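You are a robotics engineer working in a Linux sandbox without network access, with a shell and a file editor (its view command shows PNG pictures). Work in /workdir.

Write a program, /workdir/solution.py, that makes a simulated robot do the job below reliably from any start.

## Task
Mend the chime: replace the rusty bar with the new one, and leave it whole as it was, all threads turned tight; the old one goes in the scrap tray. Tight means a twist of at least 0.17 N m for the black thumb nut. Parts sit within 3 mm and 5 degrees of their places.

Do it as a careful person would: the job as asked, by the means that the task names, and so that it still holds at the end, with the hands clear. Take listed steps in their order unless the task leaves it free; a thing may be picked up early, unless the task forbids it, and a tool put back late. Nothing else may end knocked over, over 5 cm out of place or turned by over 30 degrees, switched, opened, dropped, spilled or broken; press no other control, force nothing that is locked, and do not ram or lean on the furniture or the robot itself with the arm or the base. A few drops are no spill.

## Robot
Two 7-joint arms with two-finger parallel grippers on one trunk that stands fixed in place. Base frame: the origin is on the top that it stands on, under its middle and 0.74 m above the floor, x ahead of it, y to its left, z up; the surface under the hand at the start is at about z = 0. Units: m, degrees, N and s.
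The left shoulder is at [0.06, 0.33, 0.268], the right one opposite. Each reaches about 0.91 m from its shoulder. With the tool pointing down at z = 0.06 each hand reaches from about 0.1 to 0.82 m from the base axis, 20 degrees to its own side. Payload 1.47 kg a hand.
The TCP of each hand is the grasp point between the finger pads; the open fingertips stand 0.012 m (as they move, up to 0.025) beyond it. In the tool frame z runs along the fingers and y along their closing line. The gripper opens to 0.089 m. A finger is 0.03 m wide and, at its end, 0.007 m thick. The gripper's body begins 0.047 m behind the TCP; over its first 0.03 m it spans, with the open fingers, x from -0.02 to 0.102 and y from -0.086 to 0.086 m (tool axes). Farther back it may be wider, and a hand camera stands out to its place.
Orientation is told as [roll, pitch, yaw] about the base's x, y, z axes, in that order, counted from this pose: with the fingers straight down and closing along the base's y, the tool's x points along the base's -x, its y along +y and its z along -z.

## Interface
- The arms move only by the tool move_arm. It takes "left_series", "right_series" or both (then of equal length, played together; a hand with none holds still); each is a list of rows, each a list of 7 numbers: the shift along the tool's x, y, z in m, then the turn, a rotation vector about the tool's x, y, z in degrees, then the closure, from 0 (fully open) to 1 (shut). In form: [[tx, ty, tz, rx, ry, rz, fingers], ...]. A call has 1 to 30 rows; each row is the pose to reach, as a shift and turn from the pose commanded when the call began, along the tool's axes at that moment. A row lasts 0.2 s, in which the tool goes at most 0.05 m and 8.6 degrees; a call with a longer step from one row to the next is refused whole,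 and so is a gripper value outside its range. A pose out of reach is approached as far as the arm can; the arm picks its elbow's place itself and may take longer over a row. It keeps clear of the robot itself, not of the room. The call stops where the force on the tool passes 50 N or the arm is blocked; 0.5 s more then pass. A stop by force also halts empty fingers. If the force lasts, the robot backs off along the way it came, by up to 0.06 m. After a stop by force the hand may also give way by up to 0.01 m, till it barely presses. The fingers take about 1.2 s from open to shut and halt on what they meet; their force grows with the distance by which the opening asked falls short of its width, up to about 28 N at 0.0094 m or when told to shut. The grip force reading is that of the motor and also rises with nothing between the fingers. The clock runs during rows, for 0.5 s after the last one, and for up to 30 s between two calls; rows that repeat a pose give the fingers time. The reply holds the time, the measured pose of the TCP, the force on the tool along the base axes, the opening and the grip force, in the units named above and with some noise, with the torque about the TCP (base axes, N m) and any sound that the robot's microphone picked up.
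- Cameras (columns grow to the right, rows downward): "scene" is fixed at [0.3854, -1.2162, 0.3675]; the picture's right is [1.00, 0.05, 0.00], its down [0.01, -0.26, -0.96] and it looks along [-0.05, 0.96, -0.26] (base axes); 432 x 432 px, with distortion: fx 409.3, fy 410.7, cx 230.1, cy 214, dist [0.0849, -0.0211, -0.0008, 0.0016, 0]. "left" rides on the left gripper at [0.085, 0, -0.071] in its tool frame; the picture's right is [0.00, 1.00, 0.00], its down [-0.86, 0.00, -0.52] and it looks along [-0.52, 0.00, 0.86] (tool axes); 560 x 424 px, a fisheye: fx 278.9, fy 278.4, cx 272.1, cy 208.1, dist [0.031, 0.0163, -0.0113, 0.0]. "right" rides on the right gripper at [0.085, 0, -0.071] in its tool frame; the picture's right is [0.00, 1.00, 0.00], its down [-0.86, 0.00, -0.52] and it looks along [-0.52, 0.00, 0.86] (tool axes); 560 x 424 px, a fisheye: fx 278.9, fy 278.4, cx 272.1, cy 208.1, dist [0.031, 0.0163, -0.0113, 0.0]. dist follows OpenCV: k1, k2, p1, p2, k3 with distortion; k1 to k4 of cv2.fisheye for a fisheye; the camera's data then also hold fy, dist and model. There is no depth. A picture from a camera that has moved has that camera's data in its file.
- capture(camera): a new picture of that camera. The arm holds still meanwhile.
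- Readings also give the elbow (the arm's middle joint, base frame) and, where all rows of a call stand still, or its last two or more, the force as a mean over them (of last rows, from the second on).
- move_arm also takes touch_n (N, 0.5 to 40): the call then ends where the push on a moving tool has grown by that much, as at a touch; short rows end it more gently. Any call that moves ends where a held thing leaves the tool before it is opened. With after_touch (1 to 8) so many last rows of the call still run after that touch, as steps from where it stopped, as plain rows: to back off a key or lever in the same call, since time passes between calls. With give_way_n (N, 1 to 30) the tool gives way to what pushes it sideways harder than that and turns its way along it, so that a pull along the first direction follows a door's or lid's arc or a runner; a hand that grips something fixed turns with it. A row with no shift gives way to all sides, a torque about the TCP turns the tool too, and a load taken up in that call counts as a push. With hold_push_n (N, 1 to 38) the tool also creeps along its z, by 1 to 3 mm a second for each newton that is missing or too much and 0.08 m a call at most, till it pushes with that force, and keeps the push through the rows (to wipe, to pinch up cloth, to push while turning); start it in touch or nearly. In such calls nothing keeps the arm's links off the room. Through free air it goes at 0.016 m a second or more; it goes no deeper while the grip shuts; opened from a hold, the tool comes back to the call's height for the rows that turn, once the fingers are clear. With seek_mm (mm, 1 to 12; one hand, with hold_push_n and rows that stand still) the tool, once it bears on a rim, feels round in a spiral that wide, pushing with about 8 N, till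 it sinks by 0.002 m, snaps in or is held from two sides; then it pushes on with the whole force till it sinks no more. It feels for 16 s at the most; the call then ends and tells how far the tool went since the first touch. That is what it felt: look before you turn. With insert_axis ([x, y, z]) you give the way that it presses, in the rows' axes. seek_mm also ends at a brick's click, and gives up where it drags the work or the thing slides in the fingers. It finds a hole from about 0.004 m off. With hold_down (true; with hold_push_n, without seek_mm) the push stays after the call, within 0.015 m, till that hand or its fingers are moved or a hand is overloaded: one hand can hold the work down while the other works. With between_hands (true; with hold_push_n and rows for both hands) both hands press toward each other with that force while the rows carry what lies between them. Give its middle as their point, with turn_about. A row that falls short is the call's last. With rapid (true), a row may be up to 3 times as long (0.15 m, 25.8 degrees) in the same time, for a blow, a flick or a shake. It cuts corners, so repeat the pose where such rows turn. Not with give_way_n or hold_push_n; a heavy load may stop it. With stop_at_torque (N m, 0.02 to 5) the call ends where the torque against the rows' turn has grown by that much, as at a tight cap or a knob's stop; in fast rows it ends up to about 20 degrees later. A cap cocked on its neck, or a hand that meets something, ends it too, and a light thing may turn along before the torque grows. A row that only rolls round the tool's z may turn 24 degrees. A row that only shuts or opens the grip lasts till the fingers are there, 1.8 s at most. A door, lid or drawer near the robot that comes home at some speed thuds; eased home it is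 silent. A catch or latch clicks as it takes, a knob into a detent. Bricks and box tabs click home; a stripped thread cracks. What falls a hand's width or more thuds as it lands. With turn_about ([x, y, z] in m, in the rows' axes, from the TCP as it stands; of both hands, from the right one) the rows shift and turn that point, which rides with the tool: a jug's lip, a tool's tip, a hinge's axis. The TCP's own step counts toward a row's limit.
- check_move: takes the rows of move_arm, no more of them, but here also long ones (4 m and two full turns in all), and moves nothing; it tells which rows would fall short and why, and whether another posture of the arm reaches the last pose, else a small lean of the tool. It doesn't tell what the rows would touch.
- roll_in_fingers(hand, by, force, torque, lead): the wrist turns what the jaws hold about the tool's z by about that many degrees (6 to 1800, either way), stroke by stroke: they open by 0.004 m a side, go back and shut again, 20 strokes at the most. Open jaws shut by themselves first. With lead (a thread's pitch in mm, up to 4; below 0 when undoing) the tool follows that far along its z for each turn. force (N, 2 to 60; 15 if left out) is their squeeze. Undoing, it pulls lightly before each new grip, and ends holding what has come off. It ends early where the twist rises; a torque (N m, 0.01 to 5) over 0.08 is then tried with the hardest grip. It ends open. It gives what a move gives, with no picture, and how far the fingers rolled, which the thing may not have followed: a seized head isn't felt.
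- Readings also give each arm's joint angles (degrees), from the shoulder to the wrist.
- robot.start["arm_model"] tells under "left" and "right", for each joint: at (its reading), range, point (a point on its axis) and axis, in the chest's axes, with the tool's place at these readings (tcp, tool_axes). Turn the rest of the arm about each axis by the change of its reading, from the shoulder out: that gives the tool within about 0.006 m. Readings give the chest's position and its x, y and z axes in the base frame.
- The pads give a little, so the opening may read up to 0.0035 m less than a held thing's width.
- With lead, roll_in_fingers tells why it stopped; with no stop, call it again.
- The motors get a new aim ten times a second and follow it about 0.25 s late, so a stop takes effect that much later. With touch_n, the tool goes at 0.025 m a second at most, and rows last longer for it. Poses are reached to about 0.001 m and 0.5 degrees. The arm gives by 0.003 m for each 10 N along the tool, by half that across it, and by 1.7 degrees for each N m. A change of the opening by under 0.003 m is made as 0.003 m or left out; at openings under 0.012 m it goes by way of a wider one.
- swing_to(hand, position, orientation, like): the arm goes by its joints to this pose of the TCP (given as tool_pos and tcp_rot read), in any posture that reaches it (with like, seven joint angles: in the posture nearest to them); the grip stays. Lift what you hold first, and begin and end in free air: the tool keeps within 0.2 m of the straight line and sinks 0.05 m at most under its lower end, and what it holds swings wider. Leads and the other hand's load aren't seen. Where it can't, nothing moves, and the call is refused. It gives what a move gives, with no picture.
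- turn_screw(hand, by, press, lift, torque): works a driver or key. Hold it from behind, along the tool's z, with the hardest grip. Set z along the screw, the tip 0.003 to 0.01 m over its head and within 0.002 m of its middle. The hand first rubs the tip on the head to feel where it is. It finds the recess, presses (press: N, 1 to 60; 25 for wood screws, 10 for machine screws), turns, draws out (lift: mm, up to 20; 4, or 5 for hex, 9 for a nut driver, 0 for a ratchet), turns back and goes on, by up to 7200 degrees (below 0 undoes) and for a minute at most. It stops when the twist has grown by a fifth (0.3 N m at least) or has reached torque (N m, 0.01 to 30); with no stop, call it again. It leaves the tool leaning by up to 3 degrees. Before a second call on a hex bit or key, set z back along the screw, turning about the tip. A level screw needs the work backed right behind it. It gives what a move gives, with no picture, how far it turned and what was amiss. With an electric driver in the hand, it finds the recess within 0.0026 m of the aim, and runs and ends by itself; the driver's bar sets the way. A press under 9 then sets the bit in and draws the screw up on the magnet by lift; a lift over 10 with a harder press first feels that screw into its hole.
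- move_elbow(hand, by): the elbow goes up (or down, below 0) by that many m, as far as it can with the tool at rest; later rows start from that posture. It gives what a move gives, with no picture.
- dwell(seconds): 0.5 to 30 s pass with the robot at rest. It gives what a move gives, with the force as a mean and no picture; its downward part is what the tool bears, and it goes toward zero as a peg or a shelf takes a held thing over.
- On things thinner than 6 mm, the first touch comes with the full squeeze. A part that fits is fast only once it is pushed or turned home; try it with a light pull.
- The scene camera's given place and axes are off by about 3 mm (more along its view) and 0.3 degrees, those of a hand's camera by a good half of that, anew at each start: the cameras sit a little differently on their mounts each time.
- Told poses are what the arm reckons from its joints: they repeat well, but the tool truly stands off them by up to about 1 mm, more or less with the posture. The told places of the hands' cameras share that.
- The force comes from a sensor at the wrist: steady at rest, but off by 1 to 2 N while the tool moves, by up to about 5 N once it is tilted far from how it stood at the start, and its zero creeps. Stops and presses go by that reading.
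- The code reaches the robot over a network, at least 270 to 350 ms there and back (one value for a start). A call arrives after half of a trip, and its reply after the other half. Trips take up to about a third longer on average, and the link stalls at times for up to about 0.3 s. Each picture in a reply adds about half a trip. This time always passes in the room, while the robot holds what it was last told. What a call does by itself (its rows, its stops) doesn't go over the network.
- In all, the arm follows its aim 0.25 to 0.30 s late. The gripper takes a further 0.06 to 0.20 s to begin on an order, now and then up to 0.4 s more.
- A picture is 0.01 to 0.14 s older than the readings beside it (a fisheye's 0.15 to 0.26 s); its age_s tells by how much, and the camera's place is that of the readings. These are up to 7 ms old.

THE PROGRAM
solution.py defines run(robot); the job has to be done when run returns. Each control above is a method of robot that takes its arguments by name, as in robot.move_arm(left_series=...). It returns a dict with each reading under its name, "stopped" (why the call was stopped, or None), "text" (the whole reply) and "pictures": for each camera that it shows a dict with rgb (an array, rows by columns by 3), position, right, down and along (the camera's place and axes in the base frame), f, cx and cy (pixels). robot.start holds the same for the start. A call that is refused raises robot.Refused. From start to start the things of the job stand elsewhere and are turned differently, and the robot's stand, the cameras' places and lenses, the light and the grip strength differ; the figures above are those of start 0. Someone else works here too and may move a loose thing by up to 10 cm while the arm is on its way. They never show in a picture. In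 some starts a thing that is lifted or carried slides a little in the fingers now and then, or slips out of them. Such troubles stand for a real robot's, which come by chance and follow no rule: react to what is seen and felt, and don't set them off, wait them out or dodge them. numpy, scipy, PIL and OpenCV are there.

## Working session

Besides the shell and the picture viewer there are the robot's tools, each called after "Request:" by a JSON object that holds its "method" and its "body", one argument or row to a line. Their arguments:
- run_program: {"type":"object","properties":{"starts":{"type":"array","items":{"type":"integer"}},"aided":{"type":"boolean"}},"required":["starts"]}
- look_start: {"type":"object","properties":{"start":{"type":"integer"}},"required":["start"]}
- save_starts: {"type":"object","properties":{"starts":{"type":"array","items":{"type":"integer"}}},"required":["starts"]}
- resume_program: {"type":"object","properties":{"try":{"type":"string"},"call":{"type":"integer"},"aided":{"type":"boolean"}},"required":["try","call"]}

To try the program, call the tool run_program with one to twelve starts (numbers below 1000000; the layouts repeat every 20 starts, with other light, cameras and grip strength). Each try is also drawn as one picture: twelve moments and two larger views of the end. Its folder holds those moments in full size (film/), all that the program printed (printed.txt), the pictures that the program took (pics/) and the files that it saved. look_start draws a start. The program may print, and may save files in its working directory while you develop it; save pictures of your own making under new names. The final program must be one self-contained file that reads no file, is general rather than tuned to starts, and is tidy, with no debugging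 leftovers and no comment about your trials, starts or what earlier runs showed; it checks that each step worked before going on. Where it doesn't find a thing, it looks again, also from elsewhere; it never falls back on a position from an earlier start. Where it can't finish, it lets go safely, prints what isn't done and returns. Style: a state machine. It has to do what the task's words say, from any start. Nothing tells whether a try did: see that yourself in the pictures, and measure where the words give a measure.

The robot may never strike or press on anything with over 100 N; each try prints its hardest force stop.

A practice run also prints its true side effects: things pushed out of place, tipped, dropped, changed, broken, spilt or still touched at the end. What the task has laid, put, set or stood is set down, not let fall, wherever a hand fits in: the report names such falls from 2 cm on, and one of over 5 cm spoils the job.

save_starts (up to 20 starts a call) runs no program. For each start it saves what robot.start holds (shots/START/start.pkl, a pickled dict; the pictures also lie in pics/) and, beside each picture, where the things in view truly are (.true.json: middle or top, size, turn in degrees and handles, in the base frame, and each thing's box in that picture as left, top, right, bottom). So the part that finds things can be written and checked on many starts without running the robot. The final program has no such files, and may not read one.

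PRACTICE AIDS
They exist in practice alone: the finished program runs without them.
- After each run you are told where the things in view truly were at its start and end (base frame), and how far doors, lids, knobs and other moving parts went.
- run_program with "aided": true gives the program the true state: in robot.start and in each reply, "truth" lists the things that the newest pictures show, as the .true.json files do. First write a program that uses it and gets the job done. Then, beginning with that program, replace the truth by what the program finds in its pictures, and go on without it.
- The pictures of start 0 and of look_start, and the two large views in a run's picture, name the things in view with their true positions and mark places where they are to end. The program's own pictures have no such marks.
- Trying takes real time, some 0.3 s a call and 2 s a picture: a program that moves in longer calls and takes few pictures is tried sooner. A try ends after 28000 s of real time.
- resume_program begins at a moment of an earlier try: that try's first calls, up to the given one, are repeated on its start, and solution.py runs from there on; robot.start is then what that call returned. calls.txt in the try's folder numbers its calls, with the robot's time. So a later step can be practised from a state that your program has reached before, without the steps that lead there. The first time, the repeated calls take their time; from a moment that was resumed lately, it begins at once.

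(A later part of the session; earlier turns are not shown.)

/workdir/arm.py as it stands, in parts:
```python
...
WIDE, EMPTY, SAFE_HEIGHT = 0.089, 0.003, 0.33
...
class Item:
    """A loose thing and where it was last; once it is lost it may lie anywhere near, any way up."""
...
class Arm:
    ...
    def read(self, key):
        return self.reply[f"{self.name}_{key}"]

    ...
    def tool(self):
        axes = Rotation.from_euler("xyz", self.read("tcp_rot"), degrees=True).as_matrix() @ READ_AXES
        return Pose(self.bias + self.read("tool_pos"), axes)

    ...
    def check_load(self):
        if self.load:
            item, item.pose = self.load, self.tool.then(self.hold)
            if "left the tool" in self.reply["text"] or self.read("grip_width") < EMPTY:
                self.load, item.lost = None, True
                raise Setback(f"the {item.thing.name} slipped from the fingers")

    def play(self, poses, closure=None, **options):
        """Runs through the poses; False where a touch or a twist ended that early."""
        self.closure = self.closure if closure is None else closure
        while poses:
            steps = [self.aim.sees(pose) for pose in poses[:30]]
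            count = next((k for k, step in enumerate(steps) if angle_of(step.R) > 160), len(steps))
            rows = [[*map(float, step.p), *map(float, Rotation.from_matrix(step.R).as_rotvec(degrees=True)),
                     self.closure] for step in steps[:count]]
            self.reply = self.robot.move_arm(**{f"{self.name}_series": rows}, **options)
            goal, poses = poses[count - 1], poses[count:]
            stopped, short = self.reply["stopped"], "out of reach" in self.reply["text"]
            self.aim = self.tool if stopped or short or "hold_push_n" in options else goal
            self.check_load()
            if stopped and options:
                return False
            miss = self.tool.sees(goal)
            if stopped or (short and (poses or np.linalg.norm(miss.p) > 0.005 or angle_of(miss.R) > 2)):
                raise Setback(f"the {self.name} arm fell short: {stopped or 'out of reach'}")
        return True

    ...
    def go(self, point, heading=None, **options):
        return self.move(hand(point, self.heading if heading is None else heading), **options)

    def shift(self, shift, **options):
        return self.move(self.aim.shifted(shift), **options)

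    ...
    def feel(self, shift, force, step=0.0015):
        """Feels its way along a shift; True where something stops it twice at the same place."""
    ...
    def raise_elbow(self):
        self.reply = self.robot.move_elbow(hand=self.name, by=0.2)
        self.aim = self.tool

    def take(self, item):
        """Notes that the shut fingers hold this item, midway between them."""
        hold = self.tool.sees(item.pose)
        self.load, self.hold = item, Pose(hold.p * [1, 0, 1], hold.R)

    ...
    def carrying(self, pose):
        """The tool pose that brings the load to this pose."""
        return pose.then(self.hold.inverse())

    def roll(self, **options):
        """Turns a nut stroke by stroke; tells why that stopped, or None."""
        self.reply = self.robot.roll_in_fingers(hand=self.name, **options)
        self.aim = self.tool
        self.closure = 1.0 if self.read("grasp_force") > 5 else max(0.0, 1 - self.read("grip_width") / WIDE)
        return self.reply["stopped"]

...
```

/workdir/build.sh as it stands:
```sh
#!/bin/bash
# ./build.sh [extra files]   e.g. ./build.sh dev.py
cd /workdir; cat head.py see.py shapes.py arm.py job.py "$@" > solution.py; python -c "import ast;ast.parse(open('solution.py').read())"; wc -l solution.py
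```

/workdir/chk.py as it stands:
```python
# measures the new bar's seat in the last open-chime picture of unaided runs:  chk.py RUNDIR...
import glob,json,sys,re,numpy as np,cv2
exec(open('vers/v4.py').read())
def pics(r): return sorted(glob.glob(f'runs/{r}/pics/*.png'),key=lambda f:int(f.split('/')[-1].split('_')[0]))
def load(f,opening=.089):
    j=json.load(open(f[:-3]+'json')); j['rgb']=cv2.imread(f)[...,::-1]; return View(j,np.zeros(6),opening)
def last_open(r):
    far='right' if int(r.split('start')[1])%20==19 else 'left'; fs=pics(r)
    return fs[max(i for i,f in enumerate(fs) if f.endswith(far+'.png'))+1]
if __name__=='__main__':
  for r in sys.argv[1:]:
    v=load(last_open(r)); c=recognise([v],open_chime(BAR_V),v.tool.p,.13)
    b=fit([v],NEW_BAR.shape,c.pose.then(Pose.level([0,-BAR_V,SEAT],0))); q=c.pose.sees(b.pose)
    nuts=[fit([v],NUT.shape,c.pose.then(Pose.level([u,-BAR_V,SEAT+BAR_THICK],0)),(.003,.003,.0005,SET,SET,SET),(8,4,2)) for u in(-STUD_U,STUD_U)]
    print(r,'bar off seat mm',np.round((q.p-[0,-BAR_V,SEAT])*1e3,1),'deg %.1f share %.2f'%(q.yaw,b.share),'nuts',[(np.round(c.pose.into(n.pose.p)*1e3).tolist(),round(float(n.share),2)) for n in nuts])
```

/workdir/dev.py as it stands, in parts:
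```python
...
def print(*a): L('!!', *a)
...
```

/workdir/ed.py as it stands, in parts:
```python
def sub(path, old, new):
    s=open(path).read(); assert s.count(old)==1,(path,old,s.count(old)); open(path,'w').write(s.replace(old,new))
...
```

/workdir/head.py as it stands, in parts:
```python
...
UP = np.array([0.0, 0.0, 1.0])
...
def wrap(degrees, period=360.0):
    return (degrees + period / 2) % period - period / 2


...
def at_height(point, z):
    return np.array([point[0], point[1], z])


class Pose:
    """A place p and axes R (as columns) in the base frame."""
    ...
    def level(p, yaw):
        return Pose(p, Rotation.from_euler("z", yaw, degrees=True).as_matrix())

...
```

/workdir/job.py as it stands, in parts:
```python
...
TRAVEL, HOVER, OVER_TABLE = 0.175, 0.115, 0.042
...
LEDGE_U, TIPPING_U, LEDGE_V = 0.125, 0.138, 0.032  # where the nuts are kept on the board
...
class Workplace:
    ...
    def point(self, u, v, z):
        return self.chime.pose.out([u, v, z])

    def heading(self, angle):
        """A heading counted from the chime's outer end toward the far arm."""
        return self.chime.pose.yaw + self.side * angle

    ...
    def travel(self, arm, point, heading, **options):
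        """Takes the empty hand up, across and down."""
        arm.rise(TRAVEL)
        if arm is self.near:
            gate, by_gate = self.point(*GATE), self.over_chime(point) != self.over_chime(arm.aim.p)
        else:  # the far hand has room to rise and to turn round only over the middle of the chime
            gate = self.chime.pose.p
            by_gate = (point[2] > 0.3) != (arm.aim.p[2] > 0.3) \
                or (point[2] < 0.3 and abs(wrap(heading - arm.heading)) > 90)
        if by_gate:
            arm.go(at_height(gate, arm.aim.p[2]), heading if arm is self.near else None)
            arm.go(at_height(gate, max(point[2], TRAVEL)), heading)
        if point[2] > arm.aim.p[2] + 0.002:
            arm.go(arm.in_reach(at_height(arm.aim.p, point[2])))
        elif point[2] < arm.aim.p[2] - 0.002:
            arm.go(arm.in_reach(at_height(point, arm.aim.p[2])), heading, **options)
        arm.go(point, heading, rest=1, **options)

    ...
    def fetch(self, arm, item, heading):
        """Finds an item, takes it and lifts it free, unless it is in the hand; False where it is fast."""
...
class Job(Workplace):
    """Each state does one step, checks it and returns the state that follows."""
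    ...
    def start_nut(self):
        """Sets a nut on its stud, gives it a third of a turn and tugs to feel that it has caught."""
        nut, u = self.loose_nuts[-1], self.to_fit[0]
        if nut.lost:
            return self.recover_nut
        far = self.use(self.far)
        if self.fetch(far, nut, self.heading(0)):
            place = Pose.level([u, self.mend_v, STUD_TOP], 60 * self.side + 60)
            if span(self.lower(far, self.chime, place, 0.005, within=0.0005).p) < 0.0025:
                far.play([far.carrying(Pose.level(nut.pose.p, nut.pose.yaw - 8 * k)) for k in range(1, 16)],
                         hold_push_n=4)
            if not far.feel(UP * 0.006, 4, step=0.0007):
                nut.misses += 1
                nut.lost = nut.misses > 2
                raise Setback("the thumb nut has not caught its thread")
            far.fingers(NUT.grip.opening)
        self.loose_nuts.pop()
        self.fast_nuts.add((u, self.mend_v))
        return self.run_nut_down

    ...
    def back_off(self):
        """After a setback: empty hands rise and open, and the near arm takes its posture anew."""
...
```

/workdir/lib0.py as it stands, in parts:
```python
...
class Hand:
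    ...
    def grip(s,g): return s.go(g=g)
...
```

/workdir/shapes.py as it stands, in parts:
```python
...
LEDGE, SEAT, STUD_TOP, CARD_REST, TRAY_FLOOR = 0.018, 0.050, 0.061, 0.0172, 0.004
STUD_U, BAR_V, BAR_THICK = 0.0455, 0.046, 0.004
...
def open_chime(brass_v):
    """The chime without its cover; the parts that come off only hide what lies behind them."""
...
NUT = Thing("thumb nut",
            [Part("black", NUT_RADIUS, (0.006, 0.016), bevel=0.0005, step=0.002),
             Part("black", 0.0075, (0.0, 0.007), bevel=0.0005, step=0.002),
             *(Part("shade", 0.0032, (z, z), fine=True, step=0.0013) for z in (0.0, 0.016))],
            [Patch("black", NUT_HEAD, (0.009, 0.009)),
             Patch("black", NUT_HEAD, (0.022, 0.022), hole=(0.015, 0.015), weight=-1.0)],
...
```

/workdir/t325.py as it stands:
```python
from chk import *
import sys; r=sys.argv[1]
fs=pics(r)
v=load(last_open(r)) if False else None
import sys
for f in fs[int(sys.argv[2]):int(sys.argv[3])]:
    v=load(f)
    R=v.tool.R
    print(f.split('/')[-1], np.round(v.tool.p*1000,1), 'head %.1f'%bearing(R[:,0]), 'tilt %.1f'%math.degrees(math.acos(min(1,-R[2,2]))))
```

```bash
cd /workdir; cat > pr.py <<'E'


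def run(robot):
    job = Job(robot)
    job.far, job.near = job.arms
    far, chime = job.far, Pose.level([0.226, -0.198, 0], -45)
    job.chime = Item(open_chime(BAR_V), chime)
    far.closure = 1 - NUT.grip.opening / WIDE
    def show(tag): print(tag, far.reply['clock'], np.round(far.tool.p * 1000), 'hd', round(far.heading), [round(x) for x in far.read('joint angles')], far.read('elbow'))
    show('begin')
    for _ in range(6):
        stop = far.roll(by=1800, lead=1.0, torque=0.25); show(f'roll {stop}')
        if stop: break
    far.go(far.aim.p, job.heading(60)); show('back')
    job.travel(far, job.point(STUD_U, -BAR_V, HOVER), job.heading(60), width=NUT.grip.opening); show('hover')
    job.travel(far, job.point(-LEDGE_U, -BAR_V, TRAVEL), job.heading(0), width=WIDE); show('ledge')
    far.raise_elbow(); show('raised'); print(far.reply['text'][-300:])
    far.raise_elbow(); show('raised')
    far.go(job.point(-STUD_U, -BAR_V, HOVER), job.heading(120)); show('stud')
E
./build.sh pr.py
```

```text
1402 solution.py
```

Request:
{"method": "resume_program", "body": {
  "try": "046_start325",
  "call": 403
}}

```text
start 325: the program ran to its end; ended at 1206 s after 12 calls; force stops 0; side effects: none; picture: runs/048_start325/film.png
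truly, at the start (base frame, m): new bar middle [0.467, -0.325, 0.019], turned -84.0 degrees; chime cover middle [0.226, -0.198, 0.057], turned -45.0 degrees; scrap tray top [0.544, -0.552, 0.004], turned -45.0 degrees; leaflet middle [0.611, -0.051, 0.133], turned -50.0 degrees; card rest middle [0.467, -0.325, 0.009], turned -84.0 degrees; door chime base middle [0.226, -0.198, 0.03], turned -45.0 degrees; scrap tray middle [0.544, -0.552, 0.013], turned -45.0 degrees
truly, at the end (base frame, m): 
begin 1023.9 [ 226. -261.   86.] hd 15 [66, 37, 11, 90, -8, 54, 94] [0.1401, 0.1281, 0.4721]
roll None 1089.8 [ 226. -261.   84.] hd 105 [37, 49, 51, 88, -42, 63, -157] [0.23, 0.1499, 0.4341]
roll None 1152.0 [ 227. -261.   82.] hd 79 [28, 64, 71, 86, -62, 75, -175] [0.274, 0.158, 0.3822]
roll the twist at the wrist rose to the torque asked for 1187.3 [ 227. -260.   82.] hd -72 [50, 41, 31, 89, -23, 56, 16] [0.184, 0.1381, 0.459]
back 1190.6 [ 226. -261.   82.] hd 15 [63, 37, 14, 90, -10, 54, 95] [0.147, 0.129, 0.4701]
hover 1194.8 [ 225. -263.  115.] hd 15 [63, 35, 14, 88, -9, 58, 95] [0.143, 0.1361, 0.478]
ledge 1199.0 [ 105. -142.  175.] hd -45 [57, 5, 28, 121, -3, 55, 42] [0.0778, 0.257, 0.5559]
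raised 1200.2 [ 105. -142.  175.] hd -45 [57, 5, 28, 121, -3, 55, 42] [0.078, 0.256, 0.5561]
 [-0.8, -0.1, 0.3]
right_moment: [0.0, -0.12, 0.03]
right_grip_width: 0.0888
right_grasp_force: 0.0
right_joint angles: [-134.8, 6.3, 93.2, 95.2, -6.4, 85.2, 5.0]
right_elbow: [0.077, -0.3879, 0.56]
chest position: [0.0001, 0.0, 0.2681]
chest axes: [[1.0, 0.0, 0.0], [0.0, 1.0, 0.0], [0.0, 0.0, 1.0]]
raised 1201.5 [ 105. -142.  175.] hd -45 [57, 5, 28, 121, -3, 55, 42] [0.078, 0.256, 0.5561]
stud 1205.8 [ 161. -199.  115.] hd 75 [68, 21, 13, 110, -6, 50, 158] [0.1069, 0.1852, 0.5242]
```

```bash
cd /workdir; cat ed.py; grep -n "Grip(" shapes.py; grep -n "STUD_TOP\|^SEAT\|LEDGE" shapes.py | head; cat > e12.py <<'E'
from ed import sub
sub('arm.py', '''        """Runs through the poses; False where a touch or a twist ended that early."""
        self.closure = self.closure if closure is None else closure
''', '''        """Runs through the poses; False where a touch ended that early, or a push fell short."""
        self.closure, pushing = self.closure if closure is None else closure, "hold_push_n" in options
''')
sub('arm.py', '''            self.aim = self.tool if stopped or short or "hold_push_n" in options else goal
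            self.check_load()
            if stopped and options:
''', '''            self.aim = self.tool if stopped or short or pushing else goal
            self.check_load()
            if (stopped and options) or (short and pushing):
''')
sub('arm.py', 'by=0.2)', 'by=0.3)')
sub('job.py', '''        if self.fetch(far, nut, self.heading(0)):
            place = Pose.level([u, self.mend_v, STUD_TOP], 60 * self.side + 60)
''', '''        if self.fetch(far, nut, self.heading(0)):
            far.shift(UP * (NUT.grip.clear - nut.foot), step=0.012)
            far.go(far.aim.p, self.heading(0))
            far.raise_elbow()  # with the elbow swung out, the wrist has no room for the turn
            place = Pose.level([u, self.mend_v, STUD_TOP], 60 * self.side + 60)
''')
E
python e12.py; cat > pr.py <<'E'


def run(robot):
    job = Job(robot)
    job.far, job.near = job.arms
    far, chime = job.far, Pose.level([0.226, -0.198, 0], -45)
    job.chime = Item(open_chime(BAR_V), chime)
    job.mend_v, job.to_undo, job.to_fit, job.worker, job.posture = -BAR_V, [], [-STUD_U], far, "parked"
    job.fast_nuts.remove((-STUD_U, -BAR_V))
    far.closure = 1.0
    nut = Item(NUT, Pose.level(far.tool.p - UP * NUT.grip.height, far.heading)); job.loose_nuts = [nut]; far.take(nut)
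    def show(tag): print(tag, far.reply['clock'], np.round(far.tool.p * 1000), 'hd', round(far.heading), [round(x) for x in far.read('joint angles')], far.read('elbow'))
    for name in ('raise_elbow', 'go', 'feel', 'roll'):
        def wrapit(name, old):
            def new(*a, **k):
                r = old(*a, **k); show(f'  {name} {r}'); return r
            setattr(far, name, new)
        wrapit(name, getattr(far, name))
    show('begin')
    state = job.start_nut
    for _ in range(5):
        try: state = state()
        except Setback as s: print('setback', s); job.back_off()
        show(state.__name__)
        if state == job.snug_nut: break
E
./build.sh pr.py
```

```text
def sub(path, old, new):
    s=open(path).read(); assert s.count(old)==1,(path,old,s.count(old)); open(path,'w').write(s.replace(old,new))
def between(path, a, b, new):
    s=open(path).read(); i=s.index(a); j=s.index(b,i) if b else len(s); open(path,'w').write(s[:i]+new+s[j:])
52:                 Grip(0.0185, 0.152, 0.028, opening, 0, 0.078, (0.003, 0.001, 0.003, 0.01, 0.05, 0.01)))
58:              Grip(0.0855, 0.1, 0.04, 0.07, 90, 0.087, (0.003, 0.003, 0.006, 0.05, 0.05, 0.05)))
66:            0.0015, [0], ON_TABLE, Grip(0.0265, 0.0, 0.025, 0.038, 0, 0.074, (0.0002, 0.001, 0.003, SET, SET, SET)))
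11:LEDGE, SEAT, STUD_TOP, CARD_REST, TRAY_FLOOR = 0.018, 0.050, 0.061, 0.0172, 0.004
34:             Part("pale", (0.1005, 0.0713), (LEDGE, 0.0246), bevel=0.002),
42:               Patch("wood", LEDGE, (0.148, 0.088), hole=(0.104, 0.09)),
43:               Patch("wood", LEDGE, (0.17, 0.11), hole=(0.153, 0.093), weight=-1.0)]
55:BOARD = Part("wood", (0.15, 0.09), (0.0, LEDGE), bevel=0.003, step=0.006)
56:CLOSED_CHIME = Thing("chime", [BOARD, *cover_shape(LEDGE)], cover_pattern(LEDGE), 0.004, HALF_TURN)
1411 solution.py
```

Request:
{"method": "resume_program", "body": {
  "try": "046_start325",
  "call": 454
}}

```text
start 325: the program ran to its end; ended at 1274 s after 10 calls; force stops 0; side effects: chime nut0 is still touched; picture: runs/049_start325/film.png
truly, at the start (base frame, m): new bar middle [0.467, -0.325, 0.019], turned -84.0 degrees; chime cover middle [0.226, -0.198, 0.057], turned -45.0 degrees; scrap tray top [0.544, -0.552, 0.004], turned -45.0 degrees; leaflet middle [0.611, -0.051, 0.133], turned -50.0 degrees; card rest middle [0.467, -0.325, 0.009], turned -84.0 degrees; door chime base middle [0.226, -0.198, 0.03], turned -45.0 degrees; scrap tray middle [0.544, -0.552, 0.013], turned -45.0 degrees
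truly, at the end (base frame, m): 
begin 1258.7 [ 163. -196.   91.] hd 74 [17, 86, 98, 105, -84, 96, -163] [0.3241, 0.1951, 0.2931]
setback the left arm fell short: out of reach
start_nut 1264.9 [ 163. -196.  101.] hd -147 [17, 81, 95, 105, -80, 92, -25] [0.3209, 0.1969, 0.3197]
setback the left arm fell short: out of reach
start_nut 1267.1 [ 163. -196.  101.] hd -147 [17, 81, 95, 105, -80, 92, -25] [0.3209, 0.1969, 0.3197]
setback the left arm fell short: out of reach
start_nut 1269.4 [ 163. -196.  101.] hd -147 [17, 81, 95, 105, -80, 92, -25] [0.3209, 0.1969, 0.3197]
setback the left arm fell short: out of reach
start_nut 1271.6 [ 163. -196.  101.] hd -147 [17, 81, 95, 105, -80, 92, -25] [0.3209, 0.1969, 0.3197]
setback the left arm fell short: out of reach
start_nut 1273.9 [ 163. -196.  101.] hd -147 [17, 81, 95, 105, -80, 92, -25] [0.3209, 0.1969, 0.3197]
```

```bash
cd /workdir; cat > e13.py <<'E'
from ed import sub
sub('job.py', '''            far.shift(UP * (NUT.grip.clear - nut.foot), step=0.012)
            far.go(far.aim.p, self.heading(0))
            far.raise_elbow()''', '''            if abs(wrap(far.heading - self.heading(0))) > 45:
                self.travel(far, at_height(self.chime.pose.p, TRAVEL), self.heading(0))
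            far.raise_elbow()''')
sub('job.py', 'Takes the empty hand up, across and down.', 'Takes the hand up, across and down.')
sub('pr.py', '''    state = job.start_nut
''', '''    print('turn', far.play([far.carrying(Pose.level(nut.pose.p, nut.pose.yaw - 8 * k)) for k in range(1, 16)], hold_push_n=4)); far.feel(UP * 0.006, 4, step=0.0007)
    state = job.start_nut
''')
E
python e13.py; ./build.sh pr.py
```

```text
1412 solution.py
```

Request:
{"method": "resume_program", "body": {
  "try": "046_start325",
  "call": 454
}}

```text
start 325: the program ran to its end; ended at 1500 s after 54 calls; force stops 0; side effects: none; picture: runs/050_start325/film.png
truly, at the start (base frame, m): new bar middle [0.467, -0.325, 0.019], turned -84.0 degrees; chime cover middle [0.226, -0.198, 0.057], turned -45.0 degrees; scrap tray top [0.544, -0.552, 0.004], turned -45.0 degrees; leaflet middle [0.611, -0.051, 0.133], turned -50.0 degrees; card rest middle [0.467, -0.325, 0.009], turned -84.0 degrees; door chime base middle [0.226, -0.198, 0.03], turned -45.0 degrees; scrap tray middle [0.544, -0.552, 0.013], turned -45.0 degrees
truly, at the end (base frame, m): 
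9, 0.2807]
  go True 1277.4 [ 226. -198.  175.] hd 62 [14, 71, 97, 97, -71, 94, 174] [0.315, 0.2151, 0.369]
  go True 1281.3 [ 226. -198.  175.] hd -45 [15, 79, 103, 96, -77, 101, 69] [0.322, 0.2072, 0.3371]
  go True 1282.6 [ 226. -198.  175.] hd -45 [15, 79, 103, 96, -77, 101, 69] [0.322, 0.2072, 0.3371]
  raise_elbow None 1284.9 [ 225. -198.  176.] hd -45 [40, 22, 38, 102, -16, 61, 38] [0.1551, 0.209, 0.5231]
  feel False 1296.6 [ 164. -194.   93.] hd 74 [64, 23, 15, 112, -8, 47, 158] [0.1159, 0.18, 0.5189]
  feel True 1300.8 [ 164. -194.   87.] hd 74 [65, 23, 15, 112, -8, 46, 159] [0.1172, 0.178, 0.5169]
  feel False 1304.4 [ 164. -194.   93.] hd 74 [65, 23, 15, 112, -8, 47, 158] [0.116, 0.18, 0.5191]
setback the thumb nut has not caught its thread
start_nut 1304.4 [ 164. -194.   93.] hd 74 [65, 23, 15, 112, -8, 47, 158] [0.116, 0.18, 0.5191]
  go True 1307.2 [ 230. -192.  174.] hd 74 [59, 18, 14, 103, -5, 60, 150] [0.1212, 0.2021, 0.53]
  go True 1311.6 [ 229. -192.  175.] hd -47 [45, 20, 30, 103, -12, 60, 33] [0.1422, 0.2092, 0.5269]
  go True 1312.9 [ 229. -192.  175.] hd -47 [45, 20, 30, 103, -12, 60, 33] [0.1422, 0.2092, 0.5269]
  raise_elbow None 1314.2 [ 229. -192.  175.] hd -47 [45, 20, 30, 103, -12, 60, 33] [0.1422, 0.2092, 0.5269]
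  feel False 1328.4 [ 165. -191.   93.] hd 74 [69, 22, 10, 112, -4, 46, 155] [0.1081, 0.1809, 0.521]
  feel True 1333.0 [ 164. -190.   85.] hd 74 [69, 22, 10, 113, -5, 45, 155] [0.109, 0.1779, 0.5191]
  feel True 1342.0 [ 164. -190.   85.] hd -46 [51, 25, 30, 113, -17, 47, 44] [0.1431, 0.1848, 0.514]
run_nut_down 1343.5 [ 164. -190.   85.] hd -46 [51, 25, 30, 113, -17, 47, 44] [0.1431, 0.1848, 0.514]
  go True 1347.5 [ 166. -190.  175.] hd 13 [56, 16, 25, 108, -8, 58, 97] [0.112, 0.2138, 0.5369]
  go True 1349.1 [ 165. -190.  115.] hd 13 [56, 21, 24, 112, -11, 50, 99] [0.124, 0.194, 0.5251]
  roll None 1417.6 [ 164. -189.   84.] hd 93 [24, 41, 63, 111, -45, 57, -159] [0.2328, 0.2009, 0.4729]
  roll the twist at the wrist rose to the torque asked for 1488.1 [ 164. -188.   82.] hd 173 [35, 31, 48, 113, -31, 49, -87] [0.1861, 0.194, 0.501]
  go True 1495.5 [ 164. -188.   82.] hd 13 [66, 22, 13, 114, -7, 44, 97] [0.1129, 0.179, 0.519]
  go True 1498.1 [ 164. -190.  175.] hd 13 [65, 15, 15, 108, -4, 58, 95] [0.0999, 0.2119, 0.538]
  go True 1499.6 [ 164. -189.  114.] hd 13 [65, 20, 14, 112, -6, 49, 96] [0.1091, 0.192, 0.5271]
snug_nut 1499.6 [ 164. -189.  114.] hd 13 [65, 20, 14, 112, -6, 49, 96] [0.1091, 0.192, 0.5271]
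```

```bash
cd /workdir; ./build.sh; cp solution.py vers/v8.py; diff vers/v7.py vers/v8.py; python -m pyflakes solution.py 2>/dev/null | head
```

```text
1386 solution.py
616,617c616,617
<         """Runs through the poses; False where a touch or a twist ended that early."""
<         self.closure = self.closure if closure is None else closure
---
>         """Runs through the poses; False where a touch ended that early, or a push fell short."""
>         self.closure, pushing = self.closure if closure is None else closure, "hold_push_n" in options
626c626
<             self.aim = self.tool if stopped or short or "hold_push_n" in options else goal
---
>             self.aim = self.tool if stopped or short or pushing else goal
628c628
<             if stopped and options:
---
>             if (stopped and options) or (short and pushing):
685c685
<         self.reply = self.robot.move_elbow(hand=self.name, by=0.2)
---
>         self.reply = self.robot.move_elbow(hand=self.name, by=0.3)
782c782
<         """Takes the empty hand up, across and down."""
---
>         """Takes the hand up, across and down."""
1250a1251,1253
>             if abs(wrap(far.heading - self.heading(0))) > 45:
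>                 self.travel(far, at_height(self.chime.pose.p, TRAVEL), self.heading(0))
>             far.raise_elbow()  # with the elbow swung out, the wrist has no room for the turn
```

Request:
{"method": "run_program", "body": {
  "starts": [325,420,422,424,425,426,427,429,431,433,438,439]
}}

```text
start 325: the program ran to its end; ended at 1393 s after 443 calls; force stops 0; side effects: none; picture: runs/051_start325/film.png
truly, at the start (base frame, m): new bar middle [0.467, -0.325, 0.019], turned -84.0 degrees; chime cover middle [0.226, -0.198, 0.057], turned -45.0 degrees; scrap tray top [0.544, -0.552, 0.004], turned -45.0 degrees; leaflet middle [0.611, -0.051, 0.133], turned -50.0 degrees; card rest middle [0.467, -0.325, 0.009], turned -84.0 degrees; door chime base middle [0.226, -0.198, 0.03], turned -45.0 degrees; scrap tray middle [0.544, -0.552, 0.013], turned -45.0 degrees
truly, at the end (base frame, m): brass tone bar middle [0.262, -0.161, 0.052], turned -45.0 degrees; new bar middle [0.197, -0.226, 0.052], turned -45.0 degrees; black thumb nut middle [0.228, -0.258, 0.062], turned 4.0 degrees; black thumb nut middle [0.23, -0.129, 0.062], turned -59.0 degrees; black thumb nut middle [0.293, -0.193, 0.062], turned -62.0 degrees; chime cover middle [0.229, -0.193, 0.057], turned -45.0 degrees; rusty bar middle [0.544, -0.552, 0.006], turned -45.0 degrees; scrap tray top [0.545, -0.551, 0.004], turned -45.0 degrees; card rest middle [0.467, -0.325, 0.009], turned -84.0 degrees; door chime base middle [0.229, -0.193, 0.03], turned -45.0 degrees; scrap tray middle [0.545, -0.551, 0.013], turned -45.0 degrees; leaflet middle [0.611, -0.051, 0.133], turned -50.0 degrees
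The chime is mended.

start 420: the program ran to its end; ended at 1480 s after 448 calls; force stops 0; side effects: none; picture: runs/051_start420/film.png
truly, at the start (base frame, m): new bar middle [0.353, -0.463, 0.019], turned -66.0 degrees; chime cover middle [0.226, -0.198, 0.057], turned -45.0 degrees; scrap tray top [0.544, -0.552, 0.004], turned -45.0 degrees; card rest middle [0.353, -0.463, 0.009], turned -66.0 degrees; leaflet middle [0.509, -0.137, 0.133], turned -46.0 degrees; scrap tray middle [0.544, -0.552, 0.013], turned -45.0 degrees; door chime base middle [0.226, -0.198, 0.03], turned -45.0 degrees
truly, at the end (base frame, m): brass tone bar middle [0.263, -0.16, 0.052], turned -46.0 degrees; new bar middle [0.197, -0.224, 0.052], turned -46.0 degrees; black thumb nut middle [0.229, -0.256, 0.062], turned -4.0 degrees; black thumb nut middle [0.232, -0.127, 0.062], turned -59.0 degrees; black thumb nut middle [0.295, -0.192, 0.062], turned -62.0 degrees; chime cover middle [0.23, -0.192, 0.057], turned -46.0 degrees; rusty bar middle [0.545, -0.552, 0.006], turned -45.0 degrees; scrap tray top [0.545, -0.552, 0.004], turned -45.0 degrees; card rest middle [0.353, -0.463, 0.009], turned -66.0 degrees; leaflet middle [0.509, -0.137, 0.133], turned -46.0 degrees; door chime base middle [0.23, -0.192, 0.03], turned -46.0 degrees; scrap tray middle [0.545, -0.552, 0.013], turned -45.0 degrees
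putting the cover on: the cover is no longer where it was
The chime is mended.

start 422: the program ran to its end; ended at 1381 s after 427 calls; force stops 0; side effects: none; picture: runs/051_start422/film.png
truly, at the start (base frame, m): new bar middle [0.369, -0.429, 0.019], turned -36.0 degrees; chime cover middle [0.226, -0.198, 0.057], turned -45.0 degrees; scrap tray top [0.544, -0.552, 0.004], turned -45.0 degrees; leaflet middle [0.572, -0.105, 0.133], turned -32.0 degrees; card rest middle [0.369, -0.429, 0.009], turned -36.0 degrees; scrap tray middle [0.544, -0.552, 0.013], turned -45.0 degrees; door chime base middle [0.226, -0.198, 0.03], turned -45.0 degrees
truly, at the end (base frame, m): brass tone bar middle [0.263, -0.167, 0.052], turned -44.0 degrees; new bar middle [0.199, -0.232, 0.052], turned -44.0 degrees; black thumb nut middle [0.231, -0.265, 0.062], turned -14.0 degrees; black thumb nut middle [0.231, -0.136, 0.062], turned -58.0 degrees; black thumb nut middle [0.295, -0.199, 0.062], turned -57.0 degrees; chime cover middle [0.231, -0.2, 0.057], turned -44.0 degrees; rusty bar middle [0.544, -0.551, 0.006], turned -45.0 degrees; scrap tray top [0.545, -0.551, 0.004], turned -45.0 degrees; card rest middle [0.369, -0.429, 0.009], turned -36.0 degrees; door chime base middle [0.231, -0.2, 0.03], turned -44.0 degrees; scrap tray middle [0.545, -0.551, 0.013], turned -45.0 degrees; leaflet middle [0.572, -0.105, 0.133], turned -32.0 degrees
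The chime is mended.

start 424: the program ran to its end; ended at 1871 s after 638 calls; force stops 0; side effects: none; picture: runs/051_start424/film.png
truly, at the start (base frame, m): new bar middle [0.422, -0.378, 0.019], turned -49.0 degrees; chime cover middle [0.226, -0.198, 0.057], turned -45.0 degrees; scrap tray top [0.544, -0.552, 0.004], turned -45.0 degrees; card rest middle [0.422, -0.378, 0.009], turned -49.0 degrees; scrap tray middle [0.544, -0.552, 0.013], turned -45.0 degrees; leaflet middle [0.618, -0.167, 0.133], turned -52.0 degrees; door chime base middle [0.226, -0.198, 0.03], turned -45.0 degrees
truly, at the end (base frame, m): brass tone bar middle [0.258, -0.157, 0.052], turned -46.0 degrees; new bar middle [0.192, -0.221, 0.052], turned -46.0 degrees; black thumb nut middle [0.223, -0.253, 0.062], turned -84.0 degrees; black thumb nut middle [0.227, -0.125, 0.062], turned -62.0 degrees; black thumb nut middle [0.289, -0.19, 0.062], turned -65.0 degrees; chime cover middle [0.225, -0.189, 0.057], turned -46.0 degrees; rusty bar middle [0.543, -0.552, 0.006], turned -45.0 degrees; scrap tray top [0.545, -0.551, 0.004], turned -45.0 degrees; card rest middle [0.422, -0.378, 0.009], turned -49.0 degrees; door chime base middle [0.225, -0.189, 0.03], turned -46.0 degrees; leaflet middle [0.618, -0.167, 0.133], turned -52.0 degrees; scrap tray middle [0.545, -0.551, 0.013], turned -45.0 degrees
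undoing the thumb nuts: the thumb nut slipped from the fingers
undoing the thumb nuts: the thumb nut slipped from the fingers
The chime is mended.

start 425: the program ran to its end; ended at 1371 s after 436 calls; force stops 0; side effects: none; picture: runs/051_start425/film.png
truly, at the start (base frame, m): new bar middle [0.467, -0.325, 0.019], turned -84.0 degrees; chime cover middle [0.226, -0.198, 0.057], turned -45.0 degrees; scrap tray top [0.544, -0.552, 0.004], turned -45.0 degrees; leaflet middle [0.611, -0.051, 0.133], turned -50.0 degrees; scrap tray middle [0.544, -0.552, 0.013], turned -45.0 degrees; card rest middle [0.467, -0.325, 0.009], turned -84.0 degrees; door chime base middle [0.226, -0.198, 0.03], turned -45.0 degrees
truly, at the end (base frame, m): brass tone bar middle [0.261, -0.162, 0.052], turned -45.0 degrees; new bar middle [0.196, -0.227, 0.052], turned -45.0 degrees; black thumb nut middle [0.227, -0.259, 0.062], turned -1.0 degrees; black thumb nut middle [0.229, -0.13, 0.062], turned -61.0 degrees; black thumb nut middle [0.293, -0.194, 0.062], turned -61.0 degrees; chime cover middle [0.228, -0.195, 0.057], turned -45.0 degrees; rusty bar middle [0.545, -0.551, 0.006], turned -45.0 degrees; scrap tray top [0.545, -0.551, 0.004], turned -45.0 degrees; card rest middle [0.467, -0.325, 0.009], turned -84.0 degrees; door chime base middle [0.228, -0.195, 0.03], turned -45.0 degrees; scrap tray middle [0.545, -0.551, 0.013], turned -45.0 degrees; leaflet middle [0.611, -0.051, 0.133], turned -50.0 degrees
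The chime is mended.

start 426: the program ran to its end; ended at 1352 s after 429 calls; force stops 0; side effects: none; picture: runs/051_start426/film.png
truly, at the start (base frame, m): new bar middle [0.334, -0.477, 0.019], turned -48.0 degrees; chime cover middle [0.226, -0.198, 0.057], turned -45.0 degrees; scrap tray top [0.544, -0.552, 0.004], turned -45.0 degrees; leaflet middle [0.58, -0.089, 0.133], turned -41.0 degrees; card rest middle [0.334, -0.477, 0.009], turned -48.0 degrees; scrap tray middle [0.544, -0.552, 0.013], turned -45.0 degrees; door chime base middle [0.226, -0.198, 0.03], turned -45.0 degrees
truly, at the end (base frame, m): brass tone bar middle [0.26, -0.163, 0.052], turned -45.0 degrees; new bar middle [0.196, -0.229, 0.052], turned -45.0 degrees; black thumb nut middle [0.227, -0.26, 0.062], turned 1.0 degrees; black thumb nut middle [0.228, -0.131, 0.062], turned -56.0 degrees; black thumb nut middle [0.292, -0.195, 0.062], turned -59.0 degrees; chime cover middle [0.228, -0.196, 0.057], turned -45.0 degrees; rusty bar middle [0.545, -0.552, 0.006], turned -45.0 degrees; scrap tray top [0.545, -0.551, 0.004], turned -45.0 degrees; card rest middle [0.335, -0.476, 0.009], turned -48.0 degrees; door chime base middle [0.228, -0.196, 0.03], turned -45.0 degrees; scrap tray middle [0.545, -0.551, 0.013], turned -45.0 degrees; leaflet middle [0.58, -0.089, 0.133], turned -41.0 degrees
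The chime is mended.

start 427: the program ran to its end; ended at 1631 s after 545 calls; force stops 1, the hardest at 50 N; side effects: none; picture: runs/051_start427/film.png
truly, at the start (base frame, m): new bar middle [0.365, -0.427, 0.019], turned -59.0 degrees; chime cover middle [0.226, -0.198, 0.057], turned -45.0 degrees; scrap tray top [0.544, -0.552, 0.004], turned -45.0 degrees; leaflet middle [0.593, -0.136, 0.133], turned -49.0 degrees; card rest middle [0.365, -0.427, 0.009], turned -59.0 degrees; door chime base middle [0.226, -0.198, 0.03], turned -45.0 degrees; scrap tray middle [0.544, -0.552, 0.013], turned -45.0 degrees
truly, at the end (base frame, m): brass tone bar middle [0.259, -0.16, 0.052], turned -45.0 degrees; new bar middle [0.195, -0.224, 0.052], turned -45.0 degrees; black thumb nut middle [0.226, -0.257, 0.062], turned -3.0 degrees; black thumb nut middle [0.228, -0.128, 0.062], turned -64.0 degrees; black thumb nut middle [0.291, -0.192, 0.062], turned -64.0 degrees; chime cover middle [0.227, -0.193, 0.057], turned -45.0 degrees; rusty bar middle [0.545, -0.551, 0.006], turned -45.0 degrees; scrap tray top [0.544, -0.552, 0.004], turned -45.0 degrees; card rest middle [0.365, -0.427, 0.009], turned -59.0 degrees; door chime base middle [0.227, -0.193, 0.03], turned -45.0 degrees; leaflet middle [0.593, -0.136, 0.133], turned -49.0 degrees; scrap tray middle [0.544, -0.552, 0.013], turned -45.0 degrees
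tightening the thumb nuts: the thumb nut has not caught its thread
tightening the thumb nuts: the thumb nut has not caught its thread
tightening the thumb nuts: the thumb nut has not caught its thread
The chime is mended.

start 429: the program ran to its end; ended at 1412 s after 443 calls; force stops 0; side effects: none; picture: runs/051_start429/film.png
truly, at the start (base frame, m): new bar middle [0.216, -0.437, 0.019], turned -78.0 degrees; chime cover middle [0.226, -0.198, 0.057], turned -45.0 degrees; scrap tray top [0.544, -0.552, 0.004], turned -45.0 degrees; leaflet middle [0.631, -0.172, 0.133], turned -42.0 degrees; door chime base middle [0.226, -0.198, 0.03], turned -45.0 degrees; card rest middle [0.216, -0.437, 0.009], turned -78.0 degrees; scrap tray middle [0.544, -0.552, 0.013], turned -45.0 degrees
truly, at the end (base frame, m): brass tone bar middle [0.258, -0.166, 0.052], turned -46.0 degrees; new bar middle [0.193, -0.231, 0.052], turned -47.0 degrees; black thumb nut middle [0.224, -0.262, 0.062], turned -11.0 degrees; black thumb nut middle [0.227, -0.133, 0.062], turned -64.0 degrees; black thumb nut middle [0.289, -0.198, 0.062], turned -64.0 degrees; chime cover middle [0.225, -0.198, 0.057], turned -46.0 degrees; rusty bar middle [0.544, -0.553, 0.006], turned -45.0 degrees; scrap tray top [0.545, -0.551, 0.004], turned -45.0 degrees; card rest middle [0.216, -0.437, 0.009], turned -78.0 degrees; door chime base middle [0.225, -0.198, 0.03], turned -46.0 degrees; leaflet middle [0.631, -0.172, 0.133], turned -42.0 degrees; scrap tray middle [0.545, -0.551, 0.013], turned -45.0 degrees
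The chime is mended.

start 431: the program ran to its end; ended at 1505 s after 465 calls; force stops 0; side effects: none; picture: runs/051_start431/film.png
truly, at the start (base frame, m): new bar middle [0.365, -0.407, 0.019], turned -33.0 degrees; chime cover middle [0.226, -0.198, 0.057], turned -45.0 degrees; scrap tray top [0.544, -0.552, 0.004], turned -45.0 degrees; leaflet middle [0.627, -0.114, 0.133], turned -39.0 degrees; door chime base middle [0.226, -0.198, 0.03], turned -45.0 degrees; card rest middle [0.365, -0.407, 0.009], turned -33.0 degrees; scrap tray middle [0.544, -0.552, 0.013], turned -45.0 degrees
truly, at the end (base frame, m): brass tone bar middle [0.264, -0.159, 0.052], turned -46.0 degrees; new bar middle [0.198, -0.223, 0.052], turned -46.0 degrees; black thumb nut middle [0.229, -0.256, 0.062], turned -7.0 degrees; black thumb nut middle [0.233, -0.127, 0.062], turned -64.0 degrees; black thumb nut middle [0.295, -0.192, 0.062], turned -65.0 degrees; chime cover middle [0.231, -0.191, 0.057], turned -46.0 degrees; rusty bar middle [0.544, -0.551, 0.006], turned -45.0 degrees; scrap tray top [0.544, -0.552, 0.004], turned -45.0 degrees; card rest middle [0.365, -0.408, 0.009], turned -33.0 degrees; door chime base middle [0.231, -0.191, 0.03], turned -46.0 degrees; scrap tray middle [0.544, -0.552, 0.013], turned -45.0 degrees; leaflet middle [0.627, -0.114, 0.133], turned -39.0 degrees
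The chime is mended.

start 433: the program ran to its end; ended at 1386 s after 419 calls; force stops 0; side effects: none; picture: runs/051_start433/film.png
truly, at the start (base frame, m): new bar middle [0.442, -0.324, 0.019], turned -22.0 degrees; chime cover middle [0.226, -0.198, 0.057], turned -45.0 degrees; scrap tray top [0.544, -0.552, 0.004], turned -45.0 degrees; leaflet middle [0.611, -0.143, 0.133], turned -64.0 degrees; card rest middle [0.442, -0.324, 0.009], turned -22.0 degrees; scrap tray middle [0.544, -0.552, 0.013], turned -45.0 degrees; door chime base middle [0.226, -0.198, 0.03], turned -45.0 degrees
truly, at the end (base frame, m): brass tone bar middle [0.258, -0.162, 0.052], turned -46.0 degrees; new bar middle [0.191, -0.226, 0.052], turned -47.0 degrees; black thumb nut middle [0.223, -0.259, 0.062], turned -2.0 degrees; black thumb nut middle [0.227, -0.13, 0.062], turned -60.0 degrees; black thumb nut middle [0.289, -0.195, 0.062], turned -62.0 degrees; chime cover middle [0.225, -0.194, 0.057], turned -46.0 degrees; rusty bar middle [0.544, -0.552, 0.006], turned -45.0 degrees; scrap tray top [0.545, -0.551, 0.004], turned -45.0 degrees; card rest middle [0.443, -0.324, 0.009], turned -22.0 degrees; door chime base middle [0.225, -0.194, 0.03], turned -46.0 degrees; scrap tray middle [0.545, -0.551, 0.013], turned -45.0 degrees; leaflet middle [0.611, -0.143, 0.133], turned -64.0 degrees
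The chime is mended.

start 438: the program ran to its end; ended at 1411 s after 450 calls; force stops 0; side effects: none; picture: runs/051_start438/film.png
truly, at the start (base frame, m): new bar middle [0.354, -0.463, 0.019], turned -41.0 degrees; chime cover middle [0.226, -0.198, 0.057], turned -45.0 degrees; scrap tray top [0.544, -0.552, 0.004], turned -45.0 degrees; card rest middle [0.354, -0.463, 0.009], turned -41.0 degrees; leaflet middle [0.568, -0.045, 0.133], turned -32.0 degrees; scrap tray middle [0.544, -0.552, 0.013], turned -45.0 degrees; door chime base middle [0.226, -0.198, 0.03], turned -45.0 degrees
truly, at the end (base frame, m): brass tone bar middle [0.261, -0.161, 0.052], turned -46.0 degrees; new bar middle [0.196, -0.226, 0.052], turned -46.0 degrees; black thumb nut middle [0.227, -0.258, 0.062], turned -17.0 degrees; black thumb nut middle [0.23, -0.129, 0.062], turned -64.0 degrees; black thumb nut middle [0.293, -0.194, 0.062], turned -62.0 degrees; chime cover middle [0.229, -0.194, 0.057], turned -46.0 degrees; rusty bar middle [0.544, -0.553, 0.006], turned -45.0 degrees; scrap tray top [0.545, -0.551, 0.004], turned -45.0 degrees; card rest middle [0.353, -0.463, 0.009], turned -41.0 degrees; door chime base middle [0.229, -0.194, 0.03], turned -46.0 degrees; scrap tray middle [0.545, -0.551, 0.013], turned -45.0 degrees; leaflet middle [0.568, -0.045, 0.133], turned -32.0 degrees
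The chime is mended.

start 439: the program ran to its end; ended at 1332 s after 439 calls; force stops 0; side effects: none; picture: runs/051_start439/film.png
truly, at the start (base frame, m): new bar middle [0.478, 0.315, 0.019], turned 33.0 degrees; chime cover middle [0.233, 0.191, 0.057], turned 45.0 degrees; scrap tray top [0.587, 0.509, 0.004], turned 45.0 degrees; leaflet middle [0.285, 0.604, 0.133], turned 36.0 degrees; scrap tray middle [0.587, 0.509, 0.013], turned 45.0 degrees; card rest middle [0.478, 0.315, 0.009], turned 33.0 degrees; door chime base middle [0.233, 0.191, 0.03], turned 45.0 degrees
truly, at the end (base frame, m): chime cover middle [0.234, 0.189, 0.057], turned 44.0 degrees; rusty bar middle [0.587, 0.51, 0.006], turned 45.0 degrees; scrap tray top [0.587, 0.509, 0.004], turned 45.0 degrees; card rest middle [0.478, 0.315, 0.009], turned 33.0 degrees; leaflet middle [0.285, 0.604, 0.133], turned 36.0 degrees; door chime base middle [0.234, 0.189, 0.03], turned 44.0 degrees; scrap tray middle [0.587, 0.509, 0.013], turned 45.0 degrees
The chime is mended.
```

```bash
cd /workdir; cmp solution.py vers/v8.py && echo clean; python chk.py 051_start325 051_start420 051_start422 051_start424 051_start425 051_start426 051_start427 051_start429 051_start431 051_start433 051_start438 2>&1 | cut -c1-200; python t325.py 051_start427 -95 -25 | cut -c1-70
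```

```text
clean
051_start325 bar off seat mm [0.3 0.1 0. ] deg -0.1 share 0.66 nuts [([-45.0, -47.0, 54.0], 1.0), ([45.0, -47.0, 54.0], 0.98)]
051_start420 bar off seat mm [-0.2 -0.1 -0.1] deg -0.3 share 0.67 nuts [([-45.0, -46.0, 54.0], 0.98), ([45.0, -46.0, 54.0], 0.97)]
051_start422 bar off seat mm [-1.5  0.9 -0.2] deg -0.2 share 0.72 nuts [([-45.0, -46.0, 54.0], 1.0), ([45.0, -46.0, 54.0], 1.0)]
051_start424 bar off seat mm [ 0.3  0.3 -0.2] deg -0.0 share 0.72 nuts [([-45.0, -46.0, 54.0], 1.0), ([46.0, -46.0, 54.0], 1.0)]
051_start425 bar off seat mm [ 0.   0.4 -0.2] deg -0.0 share 0.70 nuts [([-45.0, -46.0, 54.0], 1.0), ([45.0, -46.0, 54.0], 1.0)]
051_start426 bar off seat mm [ 1.2 -0.  -0.3] deg -0.2 share 0.73 nuts [([-45.0, -46.0, 54.0], 0.93), ([45.0, -46.0, 54.0], 0.95)]
051_start427 bar off seat mm [-0.1  0.6 -0.1] deg -0.1 share 0.66 nuts [([-45.0, -46.0, 54.0], 1.0), ([46.0, -46.0, 54.0], 1.0)]
051_start429 bar off seat mm [ 1.2 -0.4 -0. ] deg -1.6 share 0.75 nuts [([-45.0, -46.0, 54.0], 1.0), ([45.0, -46.0, 54.0], 1.0)]
051_start431 bar off seat mm [ 0.5  0.  -0.3] deg 0.0 share 0.75 nuts [([-45.0, -46.0, 54.0], 0.98), ([45.0, -46.0, 54.0], 1.0)]
051_start433 bar off seat mm [-0.2 -0.5 -0.1] deg -0.8 share 0.65 nuts [([-45.0, -46.0, 54.0], 0.98), ([45.0, -46.0, 54.0], 0.97)]
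051_start438 bar off seat mm [-0.3  0.2 -0.1] deg -0.2 share 0.71 nuts [([-45.0, -46.0, 54.0], 0.98), ([45.0, -46.0, 54.0], 1.0)]
167_left.png [ 337.6 -262.    67.9] head -45.1 tilt 0.0
169_left.png [ 337.5 -262.    52.7] head -45.1 tilt 0.0
172_left.png [ 337.7 -262.2   45.1] head -45.1 tilt 0.6
175_left.png [ 337.7 -261.9   95.2] head -45.1 tilt 0.3
185_right.png [ 542.5 -550.8  175.4] head -44.9 tilt 0.0
189_right.png [ 248.  -219.5  188.5] head 35.4 tilt 0.2
191_right.png [ 248.1 -219.2  189.1] head -4.6 tilt 0.0
193_right.png [ 248.4 -218.9  188.7] head -44.6 tilt 0.0
196_right.png [ 193.  -231.2  173.2] head -45.0 tilt 0.0
199_right.png [ 193.8 -231.4  113.2] head -45.0 tilt 0.0
204_right.png [ 194.7 -230.7   68.2] head -45.0 tilt 0.0
206_right.png [ 194.7 -230.7   68.2] head -45.0 tilt 0.0
209_right.png [ 194.  -230.2   97.2] head -45.0 tilt 0.6
212_right.png [ 369.  -381.5   60.6] head -44.9 tilt 1.1
214_right.png [ 545.3 -551.9   60.1] head -44.8 tilt 0.0
217_right.png [ 544.3 -552.6   36.7] head -44.8 tilt 0.5
220_right.png [ 543.9 -552.8   28.7] head -44.8 tilt 0.5
223_right.png [ 544.3 -552.5   78.7] head -44.9 tilt 0.0
227_right.png [ 363.9 -426.4  175.6] head -44.7 tilt 0.0
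230_right.png [ 364.4 -427.1  115.5] head -58.2 tilt 0.0
234_right.png [ 363.7 -427.7   36.6] head -58.7 tilt 0.5
236_right.png [ 363.7 -427.7   36.7] head -58.7 tilt 0.0
239_right.png [ 363.2 -427.2   62.2] head -58.7 tilt 0.0
242_right.png [ 367.9 -380.7   98. ] head -44.6 tilt 0.4
244_right.png [ 193.6 -230.6   99.6] head -44.6 tilt 0.0
251_right.png [ 194.9 -230.4   85.3] head -45.1 tilt 0.7
253_right.png [ 194.8 -230.3   85.9] head -45.1 tilt 0.5
256_right.png [ 195.5 -230.1   69.9] head -45.1 tilt 0.3
259_right.png [ 194.8 -229.4  119.8] head -45.1 tilt 0.0
268_left.png [ 338.1 -261.6  175.5] head -44.7 tilt 0.0
271_left.png [ 337.5 -262.   115.7] head -44.7 tilt 0.7
277_left.png [ 337.4 -262.7   44.4] head -45.2 tilt 0.0
279_left.png [ 337.3 -262.7   44.4] head -45.2 tilt 0.3
283_left.png [ 337.4 -262.    68.1] head -45.2 tilt 0.0
286_left.png [ 282.2 -318.4  100.1] head -45.2 tilt 0.0
288_left.png [ 226.3 -261.3  100.6] head 75.0 tilt 0.0
294_left.png [ 227.8 -261.2   92. ] head 75.3 tilt 0.0
297_left.png [ 227.3 -261.2   85.3] head 75.3 tilt 0.0
306_left.png [ 227.3 -262.2  114.8] head 15.1 tilt 0.0
319_left.png [ 227.1 -261.3  115. ] head 15.1 tilt 0.4
322_left.png [ 105.9 -141.1  174.8] head -45.0 tilt 0.5
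325_left.png [ 106.5 -141.7  114.4] head -45.0 tilt 0.4
328_left.png [ 105.9 -141.1   44.8] head -45.0 tilt 0.0
330_left.png [ 106.  -141.2   44.9] head -45.0 tilt 0.0
335_left.png [ 106.4 -141.5  100.9] head -45.0 tilt 0.0
337_left.png [ 163.1 -197.1  101.6] head 74.7 tilt 0.0
343_left.png [ 163.9 -197.3   93.7] head 74.8 tilt 0.0
346_left.png [ 163.9 -197.3   87.7] head 74.8 tilt 0.0
356_left.png [ 164.6 -194.6   92.5] head 74.4 tilt 0.0
360_left.png [ 162.8 -193.1   93.2] head 74.3 tilt 0.6
363_left.png [ 162.7 -193.3   86.7] head 74.4 tilt 0.0
372_left.png [ 226.4 -195.7   98.2] head -44.1 tilt 0.6
374_left.png [ 161.6 -196.2   98.3] head 74.8 tilt 0.0
380_left.png [ 162.2 -196.6   89.7] head 74.8 tilt 0.6
383_left.png [ 162.5 -197.2   87.9] head 75.1 tilt 0.8
397_left.png [ 333.7 -280.8  207.7] head -44.7 tilt 0.2
399_left.png [ 330.5 -282.1  207.3] head 0.1 tilt 0.0
401_left.png [ 321.1 -287.4  207.8] head 44.9 tilt 0.7
404_left.png [ 320.3 -289.7  114.9] head 44.9 tilt 0.0
408_left.png [ 339.  -305.7  114.8] head 0.1 tilt 0.0
412_left.png [ 342.3 -304.   114.8] head -44.8 tilt 0.5
416_left.png [ 344.5 -265.3  114.7] head -15.1 tilt 0.7
420_left.png [ 346.2 -266.2   44.9] head -14.6 tilt 0.5
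422_left.png [ 346.3 -266.2   44.9] head -14.6 tilt 0.5
424_left.png [ 345.7 -266.2  100.2] head -14.6 tilt 0.0
426_left.png [ 105.6 -140.    98.2] head -44.8 tilt 0.0
429_left.png [ 105.6 -141.1   52.4] head -44.8 tilt 0.0
432_left.png [ 105.7 -141.7   44.7] head -44.8 tilt 0.4
436_left.png [ 105.5 -141.1   95.2] head -44.8 tilt 0.7
439_left.png [ 104.7 -139.1  174.5] head -44.7 tilt 0.5
```

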